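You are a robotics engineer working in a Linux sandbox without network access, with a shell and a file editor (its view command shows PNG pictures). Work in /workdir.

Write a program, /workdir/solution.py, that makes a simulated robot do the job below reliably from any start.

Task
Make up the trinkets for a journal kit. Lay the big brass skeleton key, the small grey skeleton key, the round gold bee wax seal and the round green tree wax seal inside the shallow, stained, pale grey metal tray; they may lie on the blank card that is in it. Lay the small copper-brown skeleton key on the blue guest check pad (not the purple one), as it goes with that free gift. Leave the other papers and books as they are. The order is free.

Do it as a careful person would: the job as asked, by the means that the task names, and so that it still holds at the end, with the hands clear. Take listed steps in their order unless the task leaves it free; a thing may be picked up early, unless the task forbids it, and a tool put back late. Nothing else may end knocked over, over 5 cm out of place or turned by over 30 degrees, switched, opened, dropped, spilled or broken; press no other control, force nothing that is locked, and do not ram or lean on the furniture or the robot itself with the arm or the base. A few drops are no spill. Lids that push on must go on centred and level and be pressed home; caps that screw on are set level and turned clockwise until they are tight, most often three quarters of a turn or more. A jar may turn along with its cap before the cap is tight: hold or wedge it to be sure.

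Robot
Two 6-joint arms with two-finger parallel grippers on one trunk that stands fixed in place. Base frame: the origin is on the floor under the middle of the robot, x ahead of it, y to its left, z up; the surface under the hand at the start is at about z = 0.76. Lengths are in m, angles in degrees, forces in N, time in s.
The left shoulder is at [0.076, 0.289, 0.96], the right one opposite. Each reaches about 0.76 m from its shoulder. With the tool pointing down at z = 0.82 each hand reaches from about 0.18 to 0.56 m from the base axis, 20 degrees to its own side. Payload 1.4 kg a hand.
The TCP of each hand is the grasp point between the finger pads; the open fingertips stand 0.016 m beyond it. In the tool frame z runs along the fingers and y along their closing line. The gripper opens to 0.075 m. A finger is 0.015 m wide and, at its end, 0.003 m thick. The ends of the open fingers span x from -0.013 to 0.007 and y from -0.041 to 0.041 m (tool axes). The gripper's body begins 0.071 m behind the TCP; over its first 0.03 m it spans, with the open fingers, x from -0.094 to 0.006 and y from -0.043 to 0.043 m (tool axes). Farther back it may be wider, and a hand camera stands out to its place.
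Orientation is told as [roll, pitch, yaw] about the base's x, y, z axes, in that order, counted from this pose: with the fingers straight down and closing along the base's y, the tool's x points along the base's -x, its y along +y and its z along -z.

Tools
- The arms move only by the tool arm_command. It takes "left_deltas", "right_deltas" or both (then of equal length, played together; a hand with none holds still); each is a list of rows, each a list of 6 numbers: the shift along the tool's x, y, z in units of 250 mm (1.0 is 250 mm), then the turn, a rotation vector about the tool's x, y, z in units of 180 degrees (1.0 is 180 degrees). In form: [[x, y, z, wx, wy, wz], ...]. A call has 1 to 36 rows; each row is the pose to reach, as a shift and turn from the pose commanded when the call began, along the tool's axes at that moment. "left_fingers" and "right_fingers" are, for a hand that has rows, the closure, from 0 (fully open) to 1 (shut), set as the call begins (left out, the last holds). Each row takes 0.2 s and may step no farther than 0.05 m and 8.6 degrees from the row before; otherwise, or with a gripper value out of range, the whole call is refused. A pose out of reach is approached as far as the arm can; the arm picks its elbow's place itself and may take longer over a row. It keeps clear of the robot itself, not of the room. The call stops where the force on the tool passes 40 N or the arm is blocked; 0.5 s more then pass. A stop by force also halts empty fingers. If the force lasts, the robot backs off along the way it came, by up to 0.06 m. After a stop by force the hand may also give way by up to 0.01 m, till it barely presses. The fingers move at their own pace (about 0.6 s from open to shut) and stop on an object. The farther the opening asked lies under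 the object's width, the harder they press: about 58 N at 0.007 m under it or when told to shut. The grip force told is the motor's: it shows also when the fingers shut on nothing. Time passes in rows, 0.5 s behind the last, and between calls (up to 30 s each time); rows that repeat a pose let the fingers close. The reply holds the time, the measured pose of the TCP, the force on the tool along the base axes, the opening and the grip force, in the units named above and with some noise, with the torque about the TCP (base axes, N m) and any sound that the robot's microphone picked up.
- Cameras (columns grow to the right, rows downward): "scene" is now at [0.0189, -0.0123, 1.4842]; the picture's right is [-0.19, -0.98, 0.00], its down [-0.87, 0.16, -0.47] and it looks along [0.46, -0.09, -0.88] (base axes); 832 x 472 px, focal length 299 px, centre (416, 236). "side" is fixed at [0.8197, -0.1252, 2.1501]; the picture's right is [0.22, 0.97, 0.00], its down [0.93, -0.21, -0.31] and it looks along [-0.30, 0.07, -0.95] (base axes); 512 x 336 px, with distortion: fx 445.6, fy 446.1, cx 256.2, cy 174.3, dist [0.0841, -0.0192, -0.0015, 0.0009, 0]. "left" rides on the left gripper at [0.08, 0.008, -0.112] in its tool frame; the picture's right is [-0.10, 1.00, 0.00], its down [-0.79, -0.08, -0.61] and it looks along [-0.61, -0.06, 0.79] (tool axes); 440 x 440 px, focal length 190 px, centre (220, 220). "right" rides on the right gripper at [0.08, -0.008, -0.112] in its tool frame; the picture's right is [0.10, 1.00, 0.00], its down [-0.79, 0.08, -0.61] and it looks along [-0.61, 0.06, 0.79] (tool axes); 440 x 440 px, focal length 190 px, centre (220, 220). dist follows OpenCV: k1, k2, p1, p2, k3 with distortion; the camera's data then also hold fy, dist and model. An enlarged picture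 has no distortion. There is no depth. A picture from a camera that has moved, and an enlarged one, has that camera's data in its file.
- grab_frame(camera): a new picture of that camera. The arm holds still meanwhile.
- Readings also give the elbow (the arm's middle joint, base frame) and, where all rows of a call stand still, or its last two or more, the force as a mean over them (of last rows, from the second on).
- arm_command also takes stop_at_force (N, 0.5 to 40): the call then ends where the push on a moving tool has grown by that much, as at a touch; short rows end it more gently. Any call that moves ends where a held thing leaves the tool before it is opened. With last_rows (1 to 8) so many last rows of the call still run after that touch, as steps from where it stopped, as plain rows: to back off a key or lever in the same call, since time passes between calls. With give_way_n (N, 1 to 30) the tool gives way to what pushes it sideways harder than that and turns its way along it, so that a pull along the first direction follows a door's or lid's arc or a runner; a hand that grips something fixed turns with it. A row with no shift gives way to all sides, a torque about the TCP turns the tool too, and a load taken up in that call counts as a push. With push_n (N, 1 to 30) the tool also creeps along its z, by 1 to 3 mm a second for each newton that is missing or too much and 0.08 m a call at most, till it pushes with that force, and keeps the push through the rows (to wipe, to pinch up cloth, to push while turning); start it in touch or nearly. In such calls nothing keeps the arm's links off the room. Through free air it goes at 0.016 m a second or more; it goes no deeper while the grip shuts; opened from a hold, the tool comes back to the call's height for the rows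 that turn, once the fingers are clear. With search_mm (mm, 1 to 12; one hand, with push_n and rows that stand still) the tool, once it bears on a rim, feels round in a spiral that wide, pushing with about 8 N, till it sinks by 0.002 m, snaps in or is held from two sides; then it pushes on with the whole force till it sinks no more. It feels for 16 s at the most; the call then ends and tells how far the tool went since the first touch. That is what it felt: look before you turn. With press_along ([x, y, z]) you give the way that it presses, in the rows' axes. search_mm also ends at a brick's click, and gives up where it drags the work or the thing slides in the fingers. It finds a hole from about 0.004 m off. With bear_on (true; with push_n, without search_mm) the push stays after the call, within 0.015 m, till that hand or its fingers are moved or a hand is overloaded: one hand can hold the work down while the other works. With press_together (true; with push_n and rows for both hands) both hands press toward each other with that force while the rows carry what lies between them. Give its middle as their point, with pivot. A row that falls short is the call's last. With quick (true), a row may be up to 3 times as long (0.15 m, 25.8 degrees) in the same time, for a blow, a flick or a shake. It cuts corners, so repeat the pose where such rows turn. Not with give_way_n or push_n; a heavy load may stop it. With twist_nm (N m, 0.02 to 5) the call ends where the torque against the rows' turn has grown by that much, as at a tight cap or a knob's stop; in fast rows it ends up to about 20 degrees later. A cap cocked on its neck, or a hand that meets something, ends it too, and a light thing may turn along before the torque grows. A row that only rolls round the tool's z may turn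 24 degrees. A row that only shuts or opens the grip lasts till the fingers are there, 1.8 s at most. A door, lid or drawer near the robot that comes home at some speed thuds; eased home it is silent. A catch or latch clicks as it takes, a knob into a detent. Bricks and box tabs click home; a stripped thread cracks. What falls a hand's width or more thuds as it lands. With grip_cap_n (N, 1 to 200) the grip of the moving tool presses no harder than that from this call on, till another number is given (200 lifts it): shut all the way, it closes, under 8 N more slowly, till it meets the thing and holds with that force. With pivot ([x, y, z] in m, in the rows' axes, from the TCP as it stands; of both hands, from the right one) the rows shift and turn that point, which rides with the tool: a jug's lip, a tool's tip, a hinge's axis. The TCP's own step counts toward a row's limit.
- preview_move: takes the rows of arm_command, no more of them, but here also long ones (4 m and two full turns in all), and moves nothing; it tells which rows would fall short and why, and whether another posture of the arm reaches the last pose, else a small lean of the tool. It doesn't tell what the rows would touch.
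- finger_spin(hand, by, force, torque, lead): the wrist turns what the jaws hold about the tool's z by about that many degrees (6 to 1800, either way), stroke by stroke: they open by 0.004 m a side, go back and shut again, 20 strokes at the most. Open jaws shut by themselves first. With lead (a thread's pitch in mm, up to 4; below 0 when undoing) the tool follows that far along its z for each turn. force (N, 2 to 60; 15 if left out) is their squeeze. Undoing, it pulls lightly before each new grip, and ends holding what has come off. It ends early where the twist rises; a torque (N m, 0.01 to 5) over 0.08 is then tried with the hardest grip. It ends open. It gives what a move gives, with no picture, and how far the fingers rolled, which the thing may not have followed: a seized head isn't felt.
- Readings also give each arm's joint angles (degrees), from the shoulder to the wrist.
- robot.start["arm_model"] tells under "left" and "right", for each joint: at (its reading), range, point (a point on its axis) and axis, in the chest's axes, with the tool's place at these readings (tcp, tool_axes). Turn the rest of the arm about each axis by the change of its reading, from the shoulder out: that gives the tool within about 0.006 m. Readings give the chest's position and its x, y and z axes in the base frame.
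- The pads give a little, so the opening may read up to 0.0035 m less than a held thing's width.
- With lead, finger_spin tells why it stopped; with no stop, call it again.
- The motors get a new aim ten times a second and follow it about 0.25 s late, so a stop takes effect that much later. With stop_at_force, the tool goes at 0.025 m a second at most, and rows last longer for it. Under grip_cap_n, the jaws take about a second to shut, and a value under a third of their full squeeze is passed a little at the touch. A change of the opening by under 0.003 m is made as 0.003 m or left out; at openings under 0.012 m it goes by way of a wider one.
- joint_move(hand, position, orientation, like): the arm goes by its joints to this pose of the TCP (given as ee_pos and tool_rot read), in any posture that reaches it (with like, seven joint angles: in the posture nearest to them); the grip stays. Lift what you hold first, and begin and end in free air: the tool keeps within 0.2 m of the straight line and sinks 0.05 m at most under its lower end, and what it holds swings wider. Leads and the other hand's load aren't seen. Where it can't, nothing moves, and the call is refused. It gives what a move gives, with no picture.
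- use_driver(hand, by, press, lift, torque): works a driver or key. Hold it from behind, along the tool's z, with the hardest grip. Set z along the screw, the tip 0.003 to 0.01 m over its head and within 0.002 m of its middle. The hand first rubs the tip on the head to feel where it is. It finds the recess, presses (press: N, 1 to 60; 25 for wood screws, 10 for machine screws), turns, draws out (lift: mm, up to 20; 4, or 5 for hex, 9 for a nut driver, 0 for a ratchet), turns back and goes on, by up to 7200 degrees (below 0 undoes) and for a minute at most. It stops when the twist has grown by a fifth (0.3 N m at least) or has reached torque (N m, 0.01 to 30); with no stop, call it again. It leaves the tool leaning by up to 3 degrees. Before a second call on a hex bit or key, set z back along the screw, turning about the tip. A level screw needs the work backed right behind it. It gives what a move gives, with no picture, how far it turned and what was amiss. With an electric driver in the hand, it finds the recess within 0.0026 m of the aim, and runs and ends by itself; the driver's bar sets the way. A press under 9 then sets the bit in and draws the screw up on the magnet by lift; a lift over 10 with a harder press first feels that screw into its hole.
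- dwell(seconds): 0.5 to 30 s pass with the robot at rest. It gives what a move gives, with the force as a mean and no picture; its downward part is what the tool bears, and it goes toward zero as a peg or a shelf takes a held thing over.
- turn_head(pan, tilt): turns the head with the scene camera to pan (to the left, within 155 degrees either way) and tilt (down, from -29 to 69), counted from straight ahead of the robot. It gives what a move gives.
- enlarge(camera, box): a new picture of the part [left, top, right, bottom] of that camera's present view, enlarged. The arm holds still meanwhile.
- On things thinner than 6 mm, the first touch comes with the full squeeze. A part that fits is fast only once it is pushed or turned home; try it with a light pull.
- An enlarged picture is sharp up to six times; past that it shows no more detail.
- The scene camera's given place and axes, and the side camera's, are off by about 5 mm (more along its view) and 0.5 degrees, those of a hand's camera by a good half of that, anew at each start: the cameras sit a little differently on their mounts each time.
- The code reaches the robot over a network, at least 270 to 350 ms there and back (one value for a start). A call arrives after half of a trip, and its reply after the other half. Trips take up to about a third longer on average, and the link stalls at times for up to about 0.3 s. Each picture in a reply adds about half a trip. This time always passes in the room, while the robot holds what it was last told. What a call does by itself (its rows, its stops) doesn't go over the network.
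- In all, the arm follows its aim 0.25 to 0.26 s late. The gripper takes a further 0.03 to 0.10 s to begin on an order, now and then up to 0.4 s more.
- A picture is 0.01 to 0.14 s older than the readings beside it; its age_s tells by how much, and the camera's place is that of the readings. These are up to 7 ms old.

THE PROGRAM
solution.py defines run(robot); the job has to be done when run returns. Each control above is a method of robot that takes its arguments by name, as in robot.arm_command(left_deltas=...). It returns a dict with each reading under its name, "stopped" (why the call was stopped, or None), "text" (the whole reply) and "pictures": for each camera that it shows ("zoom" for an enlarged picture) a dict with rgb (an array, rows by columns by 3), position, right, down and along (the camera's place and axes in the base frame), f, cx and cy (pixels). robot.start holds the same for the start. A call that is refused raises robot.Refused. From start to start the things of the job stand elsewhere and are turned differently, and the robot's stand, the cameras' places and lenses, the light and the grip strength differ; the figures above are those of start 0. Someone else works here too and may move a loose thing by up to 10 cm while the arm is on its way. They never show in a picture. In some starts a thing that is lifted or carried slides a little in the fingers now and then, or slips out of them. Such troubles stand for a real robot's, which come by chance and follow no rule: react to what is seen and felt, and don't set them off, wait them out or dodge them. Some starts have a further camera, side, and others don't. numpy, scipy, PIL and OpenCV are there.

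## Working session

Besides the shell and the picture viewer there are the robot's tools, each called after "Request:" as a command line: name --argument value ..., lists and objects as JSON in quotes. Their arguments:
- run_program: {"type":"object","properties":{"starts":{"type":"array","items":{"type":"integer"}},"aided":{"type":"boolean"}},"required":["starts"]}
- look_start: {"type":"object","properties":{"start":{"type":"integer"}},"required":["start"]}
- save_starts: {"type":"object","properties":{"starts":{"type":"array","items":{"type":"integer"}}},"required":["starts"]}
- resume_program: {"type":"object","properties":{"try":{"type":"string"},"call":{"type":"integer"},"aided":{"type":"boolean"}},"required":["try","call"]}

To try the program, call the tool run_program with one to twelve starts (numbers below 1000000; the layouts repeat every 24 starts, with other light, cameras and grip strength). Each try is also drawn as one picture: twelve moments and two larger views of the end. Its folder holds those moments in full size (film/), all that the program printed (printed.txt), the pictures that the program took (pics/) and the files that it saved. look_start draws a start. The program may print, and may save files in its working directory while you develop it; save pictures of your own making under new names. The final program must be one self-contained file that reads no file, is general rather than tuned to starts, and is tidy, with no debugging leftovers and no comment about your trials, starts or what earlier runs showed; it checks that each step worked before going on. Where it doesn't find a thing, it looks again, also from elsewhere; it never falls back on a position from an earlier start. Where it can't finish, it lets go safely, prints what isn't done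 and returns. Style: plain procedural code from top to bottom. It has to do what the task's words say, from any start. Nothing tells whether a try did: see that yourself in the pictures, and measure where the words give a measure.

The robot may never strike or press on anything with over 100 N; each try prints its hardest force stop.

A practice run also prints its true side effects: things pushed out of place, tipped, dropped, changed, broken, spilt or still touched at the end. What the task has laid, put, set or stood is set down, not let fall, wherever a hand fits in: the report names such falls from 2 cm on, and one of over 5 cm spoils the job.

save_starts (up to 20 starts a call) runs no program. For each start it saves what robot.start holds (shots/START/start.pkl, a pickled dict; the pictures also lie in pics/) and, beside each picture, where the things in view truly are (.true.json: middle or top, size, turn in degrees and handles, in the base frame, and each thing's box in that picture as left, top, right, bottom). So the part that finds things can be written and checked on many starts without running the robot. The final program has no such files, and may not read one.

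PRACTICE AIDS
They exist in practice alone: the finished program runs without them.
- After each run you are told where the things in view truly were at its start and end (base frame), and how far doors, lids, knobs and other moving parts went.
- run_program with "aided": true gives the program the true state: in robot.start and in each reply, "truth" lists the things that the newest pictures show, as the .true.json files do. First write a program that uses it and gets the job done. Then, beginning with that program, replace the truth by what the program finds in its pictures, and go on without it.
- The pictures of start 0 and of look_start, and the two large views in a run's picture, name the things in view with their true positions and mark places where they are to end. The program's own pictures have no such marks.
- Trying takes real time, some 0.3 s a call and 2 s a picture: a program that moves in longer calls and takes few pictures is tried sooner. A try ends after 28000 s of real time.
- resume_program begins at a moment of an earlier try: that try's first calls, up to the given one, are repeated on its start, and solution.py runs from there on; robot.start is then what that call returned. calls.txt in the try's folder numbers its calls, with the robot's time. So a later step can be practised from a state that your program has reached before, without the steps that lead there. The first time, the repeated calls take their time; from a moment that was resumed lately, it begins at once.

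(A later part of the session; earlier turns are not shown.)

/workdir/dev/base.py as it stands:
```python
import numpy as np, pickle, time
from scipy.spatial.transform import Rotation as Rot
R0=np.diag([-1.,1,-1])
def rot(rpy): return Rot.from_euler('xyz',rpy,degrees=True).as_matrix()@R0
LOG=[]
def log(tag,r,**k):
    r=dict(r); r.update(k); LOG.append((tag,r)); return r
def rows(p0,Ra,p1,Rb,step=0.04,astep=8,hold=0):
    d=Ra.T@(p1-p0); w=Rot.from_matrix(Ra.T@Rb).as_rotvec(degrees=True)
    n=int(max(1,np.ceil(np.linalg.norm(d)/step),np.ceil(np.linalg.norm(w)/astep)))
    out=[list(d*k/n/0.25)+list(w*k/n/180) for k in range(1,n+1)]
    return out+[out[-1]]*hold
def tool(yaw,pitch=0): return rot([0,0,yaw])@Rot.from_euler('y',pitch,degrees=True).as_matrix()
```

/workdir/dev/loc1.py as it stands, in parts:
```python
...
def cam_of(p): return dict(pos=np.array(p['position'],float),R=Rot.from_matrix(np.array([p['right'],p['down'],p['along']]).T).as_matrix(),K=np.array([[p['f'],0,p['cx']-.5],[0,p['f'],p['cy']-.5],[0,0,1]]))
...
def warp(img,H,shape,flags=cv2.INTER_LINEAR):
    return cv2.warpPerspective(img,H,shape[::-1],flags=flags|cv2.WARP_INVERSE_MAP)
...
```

Request:
run_program --starts '[4]'

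```text
start 4: the program ran to its end; ended at 44 s after 114 calls; force stops 0; side effects: none; picture: runs/004_start4/film.png
truly, at the start (base frame, m): brass skeleton key middle [0.405, 0.4, 0.765], turned 155.0 degrees; dyeing tray top [0.323, 0.031, 0.762], turned -24.0 degrees; bee wax seal middle [0.292, 0.26, 0.762], turned -36.0 degrees; tree wax seal middle [0.355, 0.218, 0.762], turned -81.0 degrees; small skeleton key middle [0.279, -0.191, 0.763], turned 164.0 degrees; small skeleton key middle [0.297, -0.283, 0.762], turned 109.0 degrees; guest check pad middle [0.58, -0.197, 0.771], turned -126.0 degrees; dyeing tray middle [0.323, 0.031, 0.767], turned -24.0 degrees; blank dyeing card middle [0.323, 0.031, 0.762], turned -21.0 degrees; sleigh envelope middle [0.554, 0.026, 0.765], turned -113.0 degrees; top check of the blue pad middle [0.575, -0.194, 0.774], turned to -0.0 degrees (shut 0.0, open 170.0); top check of the purple pad middle [0.583, -0.193, 0.767], turned to -0.0 degrees (shut 0.0, open 170.0); guest check pad middle [0.588, -0.195, 0.764], turned -115.0 degrees; teddy bear envelope middle [0.593, 0.018, 0.765], turned -113.0 degrees; black album cover middle [0.526, -0.331, 0.771], turned to -0.0 degrees (shut 0.0, open 178.0); black album middle [0.526, -0.334, 0.766], turned 88.0 degrees
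truly, at the end (base frame, m): brass skeleton key middle [0.405, 0.4, 0.765], turned 155.0 degrees; dyeing tray top [0.323, 0.031, 0.762], turned -24.0 degrees; bee wax seal middle [0.292, 0.26, 0.762], turned -36.0 degrees; tree wax seal middle [0.355, 0.218, 0.762], turned -81.0 degrees; small skeleton key middle [0.279, -0.191, 0.763], turned 164.0 degrees; small skeleton key middle [0.297, -0.283, 0.762], turned 109.0 degrees; guest check pad middle [0.58, -0.197, 0.771], turned -126.0 degrees; black album cover middle [0.526, -0.331, 0.771], turned to -0.0 degrees (shut 0.0, open 178.0); black album middle [0.526, -0.334, 0.766], turned 88.0 degrees; top check of the blue pad middle [0.575, -0.194, 0.774], turned to -0.0 degrees (shut 0.0, open 170.0); top check of the purple pad middle [0.583, -0.193, 0.767], turned to -0.0 degrees (shut 0.0, open 170.0); guest check pad middle [0.588, -0.195, 0.764], turned -115.0 degrees; kraft backing card middle [0.525, -0.535, 0.76], turned -92.0 degrees; dyeing tray middle [0.323, 0.031, 0.767], turned -24.0 degrees; blank dyeing card middle [0.323, 0.031, 0.762], turned -21.0 degrees; order card middle [0.65, -0.535, 0.76], turned -88.0 degrees
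truly, parts that move: top check of the blue pad turns from 0 (shut) to 170 (open) degrees: -0 at the start, -0 to -0 on the way, -0 at the end; top check of the purple pad turns from 0 (shut) to 170 (open) degrees: -0 at the start, -0 to -0 on the way, -0 at the end; black album cover turns from 0 (shut) to 178 (open) degrees: -0 at the start, -0 to -0 on the way, -0 at the end

.
.
.
.
.
.
.
.
.
.
.
.
.
.
.
.
.
.
.
.
.
.
.
.
.
.
.
.
.
.
.
.
.
.
.
.
.
.
.
.
.
.
.
.
.
.
.
.
.
.
.
.
.
.
.
.
.
.
.
.
.
.
.
.
.
.
.
.
.
.
.
.
.
.
.
.
.
.
.
.
.
.
.
.
.
.
.
.
.
.
.
.
.
.
.
.
.
.
.
.
.
.
.
.
.
.
.
.
.
.
.
.
.
.
.
.
.
.
.
.
.
.
.
.
.
.
.
.
.
.
.
.
.
.
.
.
.
.
.
.
.
.
.
.
.
.
.
.
.
.
.
.
.
.
.
.
.
.
.
.
.
.
.
.
.
.
.
.
.
.
.
.
.
.
.
.
.
.
.
.
.
.
.
.
.
.
.
.
.
.
.
.
.
.
.
.
.
.
.
.
.
.
.
.
.
.
.
.
.
.
.
.
.
.
.
.
.
.
.
.
.
.
.
.
.
.
.
.
.
.
.
.
.
.
.
.
.
.
.
.
.
.
.
.
.
.
.
.
.
.
.
.
.
.
.
.
.
.
.
.
.
.
.
.
.
.
.
.
.
.
.
.
.
.
.
.
.
.
.
.
.
.
.
.
.
.
.
.
.
.
.
.
.
.
.
.
.
.
.
.
.
.
.
.
.
.
.
.
.
.
.
.
.
.
.
.
.
.
.
.
.
.
.
.
.
.
.
.
.
.
.
.
.
.
.
.
.
.
.
.
.
.
.
.
.
.
.
.
.
.
.
.
.
.
.
.
.
.
.
.
.
.
.
.
.
.
.
.
.
.
.
.
.
.
.
.
.
.
.
.
.
.
.
.
.
.
.
.
.
.
.
.
.
.
.
.
.
.
.
.
.
.
.
.
.
.
.
.
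.
.
.
.
.
.
.
.
.
.
.
.
.
.
.
.
.
.
.
.
.
.
.
.
.
.
.
.
.
.
.
.
.
.
.
.
.
.
.
.
.
.
.
.
.
.
.
.
.
.
.
.
.
.
.
.
.
.
.
.
.
.
.
.
.
.
.
.
.
.
.
.
.
.
.
.
.
.
.
.
.
.
.
.
.
.
.
.
.
.
.
.
.
.
.
.
.
.
.
.
.
.
.
.
.
.
.
.
.
.
.
.
.
.
.
.
.
.
.
.
.
.
.
.
.
.
.
.
.
.
.
.
.
.
.
.
.
.
.
.
.
.
.
.
.
.
.
.
.
.
.
.
.
.
.
.
.
.
.
.
.
.
.
.
.
.
.
.
.
.
.
.
.
.
.
.
.
.
.
.
.
.
.
.
.
.
.
.
.
.
.
.
.
.
.
.
.
.
.
.
.
.
.
.
.
.
.
.
.
.
.
.
.
.
.
.
.
.
.
.
.
.
.
.
.
.
.
.
.
.
.
.
.
.
.
.
.
.
.
.
.
.
.
.
.
.
.
.
.
.
.
.
.
.
.
.
.
.
.
.
.
.
.
.
.
.
.
.
.
.
.
.
.
.
.
.
.
.
.
.
.
.
.
.
.
.
.
.
.
.
.
.
.
.
.
.
.
.
.
.
.
.
.
.
.
.
.
.
.
.
.
.
.
.
.
.
.
.
.
.
.
.
.
.
.
.
.
.
.
.
.
.
.
.
.
.
.
.
.
.
.
.
.
.
.
.
.
.
.
.
.
.
.
.
.
.
.
.
.
.
.
.
.
.
.
.
.
.
.
.
.
.
.
.
.
.
.
.
.
.
.
.
.
.
.
.
.
.
.
.
.
.
.
.
.
.
.
.
.
.
.
.
.
.
.
.
.
.
.
.
.
.
.
.
.
.
.
.
.
.
.
.
.
.
.
.
.
.
.
.
.
.
.
.
.
.
.
.
.
.
.
.
.
.
.
.
.
.
.
.
.
.
.
.
.
.
.
.
.
.
.
.
.
.
.
.
.
.
.
.
.
.
.
.
.
.
.
.
.
.
.
.
.
.
.
.
.
.
.
.
.
.
.
.
.
.
.
.
.
.
.
.
.
.
.
.
.
.
.
.
.
.
.
.
.
.
.
.
.
.
.
.
.
.
.
.
.
.
.
.
.
.
.
.
.
.
.
.
.
.
.
.
.
.
.
.
.
.
.
.
.
.
.
.
.
.
.
.
.
.
.
.
.
.
.
.
.
.
.
.
.
.
.
.
.
.
.
.
.
.
.
.
.
.
.
.
.
.
.
.
.
.
.
.
.
.
.
.
.
.
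.
.
.
.
.
.
.
.
.
.
.
.
.
.
.
.
.
.
.
.
.
.
.
.
.
.
.
.
.
.
.
.
.
.
.
.
.
.
.
.
.
.
.
.
.
.
.
.
.
.
.
.
.
.
.
.
.
.
.
.
.
.
.
.
.
.
.
.
.
.
.
.
.
.
.
.
.
.
.
.
.
.
.
.
.
.
.
.
.
.
.
.
.
.
.
.
.
.
.
.
.
.
.
.
.
.
.
.
.
.
.
.
.
.
.
.
.
.
.
.
.
.
.
.
.
.
.
.
.
.
.
.
.
.
.
.
.
.
.
.
.
.
.
.
.
.
.
.
.
.
.
.
.
.
.
.
.
.
.
.
.
.
.
.
.
.
.
.
.
.
.
.
.
.
.
.
.
.
.
.
.
.
.
.
.
.
.
.
.
.
.
.
.
.
.
.
.
.
.
.
.
.
.
.
.
.
.
.
.
.
.
.
.
.
.
.
.
.
.
.
.
.
.
.
.
.
.
.
.
.
.
.
.
.
.
.
.
.
.
.
.
```

```bash
cd /workdir; grep -v '^\.$' runs/004_start4/printed.txt > /tmp/p.txt; head -2 /tmp/p.txt | cut -c1-700; tail -n +3 /tmp/p.txt | sed 's/\[[^]]*\]//g' | awk '{k=$0; sub(/^([-0-9.]+ )+/,"",k); gsub(/[0-9.]+/,"#",k); if(!(k in id)){id[k]=++n; msg[n]=$0}; m=$0; sub(/[a-z].*/,"",m); printf "%s:%d; ", m, id[k]} END{print ""; for(i=1;i<=n;i++) print i, msg[i]}'
```

```text
{'stopped': None, 'text': 'every row is in reach', 'every row is in reach': '', 'pictures': {}}
{'stopped': None, 'text': "right hand would fall short: row 1 (row 1: the arm can't take that pose from this posture; short by 0.161 m and 0.0 degrees; no clear posture reaches the last pose from here)", 'right hand would fall short': "row 1 (row 1: the arm can't take that pose from this posture; short by 0.161 m and 0.0 degrees; no clear posture reaches the last pose from here)", 'pictures': {}}
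0.26 -0.3 0 0 :1; 0.26 -0.3 0 -15 :2; 0.26 -0.3 0 15 :1; 0.26 -0.3 60 0 :1; 0.26 -0.3 -60 -15 :1; 0.26 -0.3 90 0 :1; 0.24 -0.3 0 0 :1; 0.24 -0.3 0 -15 :2; 0.24 -0.3 0 15 :1; 0.24 -0.3 60 0 :1; 0.24 -0.3 -60 -15 :1; 0.24 -0.3 90 0 :1; 0.22 -0.3 0 0 :1; 0.22 -0.3 0 -15 :2; 0.22 -0.3 0 15 :1; 0.22 -0.3 60 0 :1; 0.22 -0.3 -60 -15 :2; 0.22 -0.3 90 0 :2; 0.2 -0.3 0 0 :2; 0.2 -0.3 0 -15 :2; 0.2 -0.3 0 15 :1; 0.2 -0.3 60 0 :2; 0.2 -0.3 -60 -15 :3; 0.2 -0.3 90 0 :3; 0.18 -0.3 0 0 :2; 0.18 -0.3 0 -15 :2; 0.18 -0.3 0 15 :1; 0.18 -0.3 60 0 :3; 0.18 -0.3 -60 -15 :3; 0.18 -0.3 90 0 :3; 0.26 -0.15 0 0 :1; 0.26 -0.15 0 -15 :2; 0.26 -0.15 0 15 :1; 0.26 -0.15 60 0 :1; 0.26 -0.15 -60 -15 :1; 0.26 -0.15 90 0 :1; 0.24 -0.15 0 0 :1; 0.24 -0.15 0 -15 :2; 0.24 -0.15 0 15 :1; 0.24 -0.15 60 0 :1; 0.24 -0.15 -60 -15 :1; 0.24 -0.15 90 0 :1; 0.22 -0.15 0 0 :1; 0.22 -0.15 0 -15 :2; 0.22 -0.15 0 15 :1; 0.22 -0.15 60 0 :1; 0.22 -0.15 -60 -15 :2; 0.22 -0.15 90 0 :2; 0.2 -0.15 0 0 :1; 0.2 -0.15 0 -15 :2; 0.2 -0.15 0 15 :1; 0.2 -0.15 60 0 :2; 0.2 -0.15 -60 -15 :3; 0.2 -0.15 90 0 :3; 0.18 -0.15 0 0 :1; 0.18 -0.15 0 -15 :2; 0.18 -0.15 0 15 :1; 0.18 -0.15 60 0 :3; 0.18 -0.15 -60 -15 :3; 0.18 -0.15 90 0 :3; 0.26 -0.42 0 0 :1; 0.26 -0.42 0 -15 :2; 0.26 -0.42 0 15 :1; 0.26 -0.42 60 0 :1; 0.26 -0.42 -60 -15 :1; 0.26 -0.42 90 0 :1; 0.24 -0.42 0 0 :1; 0.24 -0.42 0 -15 :2; 0.24 -0.42 0 15 :1; 0.24 -0.42 60 0 :1; 0.24 -0.42 -60 -15 :1; 0.24 -0.42 90 0 :1; 0.22 -0.42 0 0 :1; 0.22 -0.42 0 -15 :2; 0.22 -0.42 0 15 :1; 0.22 -0.42 60 0 :1; 0.22 -0.42 -60 -15 :2; 0.22 -0.42 90 0 :2; 0.2 -0.42 0 0 :1; 0.2 -0.42 0 -15 :2; 0.2 -0.42 0 15 :1; 0.2 -0.42 60 0 :2; 0.2 -0.42 -60 -15 :2; 0.2 -0.42 90 0 :3; 0.18 -0.42 0 0 :1; 0.18 -0.42 0 -15 :2; 0.18 -0.42 0 15 :1; 0.18 -0.42 60 0 :3; 0.18 -0.42 -60 -15 :2; 0.18 -0.42 90 0 :3; 0.56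 0 0 :4; 0.56 0 -10 :1; 0.56 0 -15 :1; 0.56 0 -20 :1; 0.56 90 0 :1; 0.6 0 0 :4; 0.6 0 -10 :4; 0.6 0 -15 :1; 0.6 0 -20 :1; 0.6 90 0 :4; 0.63 0 0 :4; 0.63 0 -10 :4; 0.63 0 -15 :4; 0.63 0 -20 :1; 0.63 90 0 :5; 0.68 0 0 :6; 0.68 0 -10 :4; 0.68 0 -15 :4; 0.68 0 -20 :4; 0.68 90 0 :5; :7; 
1 0.26 -0.3 0 0 every row is in reach
2 0.26 -0.3 0 -15 right hand would fall short: row 1 (row 1: the arm would meet the robot's body; short by 0.005 m and 1.0 degrees; no clear posture reaches the last pose from here; it does with the tool turned by  degrees about the base axes)
3 0.2 -0.3 -60 -15 right hand would fall short: row 1 (row 1: the arm would meet the robot's body; short by 0.028 m and 10.0 degrees; no clear posture reaches the last pose from here)
4 0.56 0 0 right hand would fall short: row 1 (row 1: the arm can't take that pose from this posture; short by 0.012 m and 0.0 degrees; no clear posture reaches the last pose from here; it does with the tool turned by  degrees about the base axes)
5 0.63 90 0 right hand would fall short: row 1 (row 1: joint 4 at its end (1 is at the shoulder); short by 0.057 m and 17.0 degrees; no clear posture reaches the last pose from here; it does with the tool turned by  degrees about the base axes)
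6 0.68 0 0 right hand would fall short: row 1 (row 1: joint 4 at its end (1 is at the shoulder); short by 0.14 m and 0.0 degrees; no clear posture reaches the last pose from here)
7 
```

```bash
cd /workdir/dev; cat > crops.py <<'EOF'
from loc1 import *
cols=[]
for s in (0,1,4,8):
    L=pickle.load(open(f'/workdir/runs/003_start{s}/log.pkl','rb'))
    pics=[r['pictures']['zoom'] for k,r in L if k=='zoom']
    T={t['name']+str(t.get('size',[0])[0]):t for t in L[0][1]['truth']}
    tiles=[]
    for n,H_ in(('brass skeleton key0.163',60),('small skeleton key0.09',44),('small skeleton key0.075',44),('bee wax seal0.032',50),('tree wax seal0.033',50)):
        t=T[n];a=np.radians(t['yaw']);u=np.array([np.cos(a),np.sin(a),0]);v=np.array([np.sin(a),-np.cos(a),0]);px=0.00025
        c0=np.array(t['centre']);p=pics[1] if c0[1]>0.05 else pics[3];c=cam_of(p)
        A=np.array([u*px,v*px,c0-u*0.1-v*H_/2000-c['pos']]).T
        im=warp(p['rgb'],c['K']@c['R'].T@A,(H_*4,800),cv2.INTER_CUBIC)[...,::-1].copy()
        for x in range(0,800,40): cv2.line(im,(x,0),(x,12 if x!=400 else 25),(0,0,255),1)
        for y in range(H_*2%40,H_*4,40): cv2.line(im,(0,y),(12 if y!=H_*2 else 25,y),(0,0,255),1)
        tiles.append(im)
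    tiles[3][:,500:]=tiles[4][:,250:550]
    cols.append(np.vstack(tiles[:4]))
cv2.imwrite('/tmp/a.png',np.vstack([np.hstack(cols[:2]),np.hstack(cols[2:])]))
EOF
python3 crops.py
```

```text
(no output)
```

View /tmp/a.png

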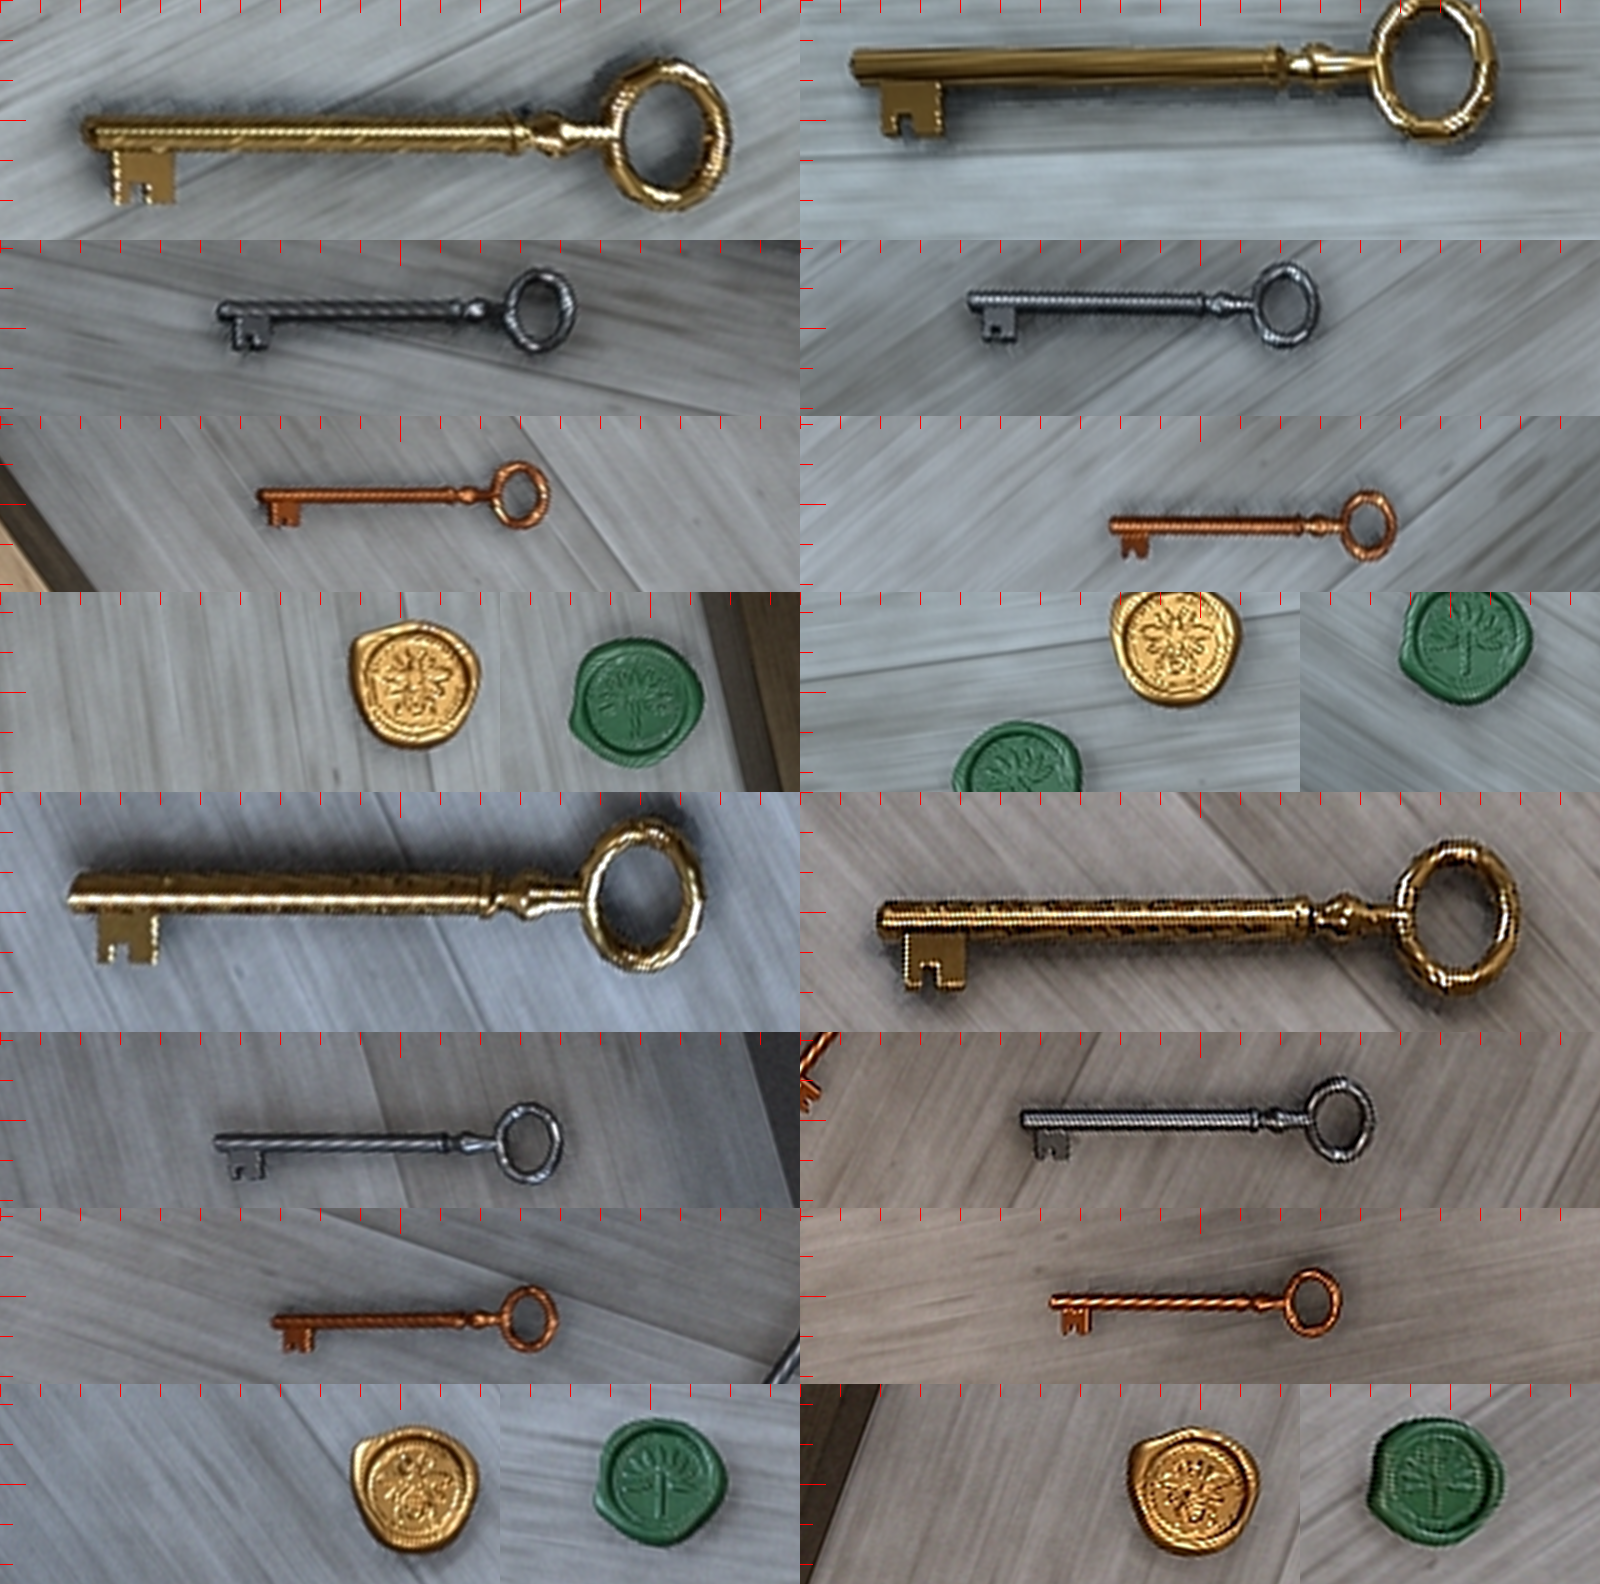

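```bash
cd /workdir; cat dev/base.py > solution.py; cat >> solution.py <<'EOF'
def run(robot):
    s=log('start',robot.start)
    cmd={h:(np.array(s[h+'_ee_pos']),rot(s[h+'_tool_rot'])) for h in('left','right')}
    def go(h,p,R,step=0.04,hold=1,**k):
        p=np.array(p,float)
        r=robot.arm_command(**{h+'_deltas':rows(*cmd[h],p,R,step=step,hold=hold)},**k)
        cmd[h]=(p,R)
        return log('go',r,hand=h,cmd=cmd[h])
    r=go('left',[0.14,0.55,1.0],tool(60))
    r=go('right',[0.14,-0.55,1.0],tool(-60))
    r=log('head',robot.turn_head(pan=0,tilt=60))
    r=log('scene',robot.grab_frame(camera='scene'))
    c=r['pictures']['scene']
    def px(p):
        d=np.array(p)-c['position']; return np.array([d@c['right'],d@c['down']])/(d@c['along'])*c['f']+[c['cx'],c['cy']]
    for x0,x1,y0,y1 in ((0.17,0.73,-0.1,0.62),(0.17,0.73,-0.62,0.1)):
        P=np.array([px([x,y,0.76]) for x in(x0,x1) for y in(y0,y1)])
        b=[int(v) for v in [*P.min(0),*P.max(0)]]
        r=log('zoom',robot.enlarge(camera='scene',box=b))
    T=s['truth']
    for h,sg,names in(('left',1,('brass','bee','tree')),('right',-1,('small',))):
        go(h,[0.32,0.3*sg,0.93],tool(0),hold=4)
        log('fing',robot.enlarge(camera=h,box=[140,130,300,290]),hand=h)
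        for t in T:
            if t['name'].split()[0] not in names: continue
            x,y,_=t['centre']; rad=np.degrees(np.arctan2(y-0.3*sg,x-0.06))
            yaw=rad+((t['yaw']-rad+90)%180-90 if 'key' in t['name'] else 0)
            go(h,[x,y,0.86],tool(yaw),**{h+'_fingers':0.6 if 'key' in t['name'] else 0.33})
            go(h,[x,y,0.815],tool(yaw))
            log('hand',robot.grab_frame(camera=h),hand=h,thing=t)
            go(h,[x,y,0.86],tool(yaw))
        t=[t for t in T if t['name']=='dyeing tray' and 'centre' in t][0]; x,y,_=t['centre']
        rad=np.degrees(np.arctan2(y-0.3*sg,x-0.06))
        go(h,[x,y+0.04*sg,0.86],tool(rad)); go(h,[x,y+0.04*sg,0.82],tool(rad))
        log('hand',robot.grab_frame(camera=h),hand=h,thing=t)
        if h=='right':
            t=max([t for t in T if t['name']=='guest check pad'],key=lambda t:t['centre'][2]); x,y,_=t['centre']
            go(h,[0.45,-0.25,0.86],tool(-70))
            go(h,[x-0.015,y+0.01,0.825],tool(-70)@Rot.from_euler('x',-18,degrees=True).as_matrix())
            log('hand',robot.grab_frame(camera=h),hand=h,thing=t)
        go(h,[0.3,0.3*sg,0.97],tool(0))
        if h=='left': go(h,[0.14,0.55*sg,1.0],tool(60*sg))
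    pickle.dump(LOG,open('log.pkl','wb'))
EOF
```

```text
(no output)
```

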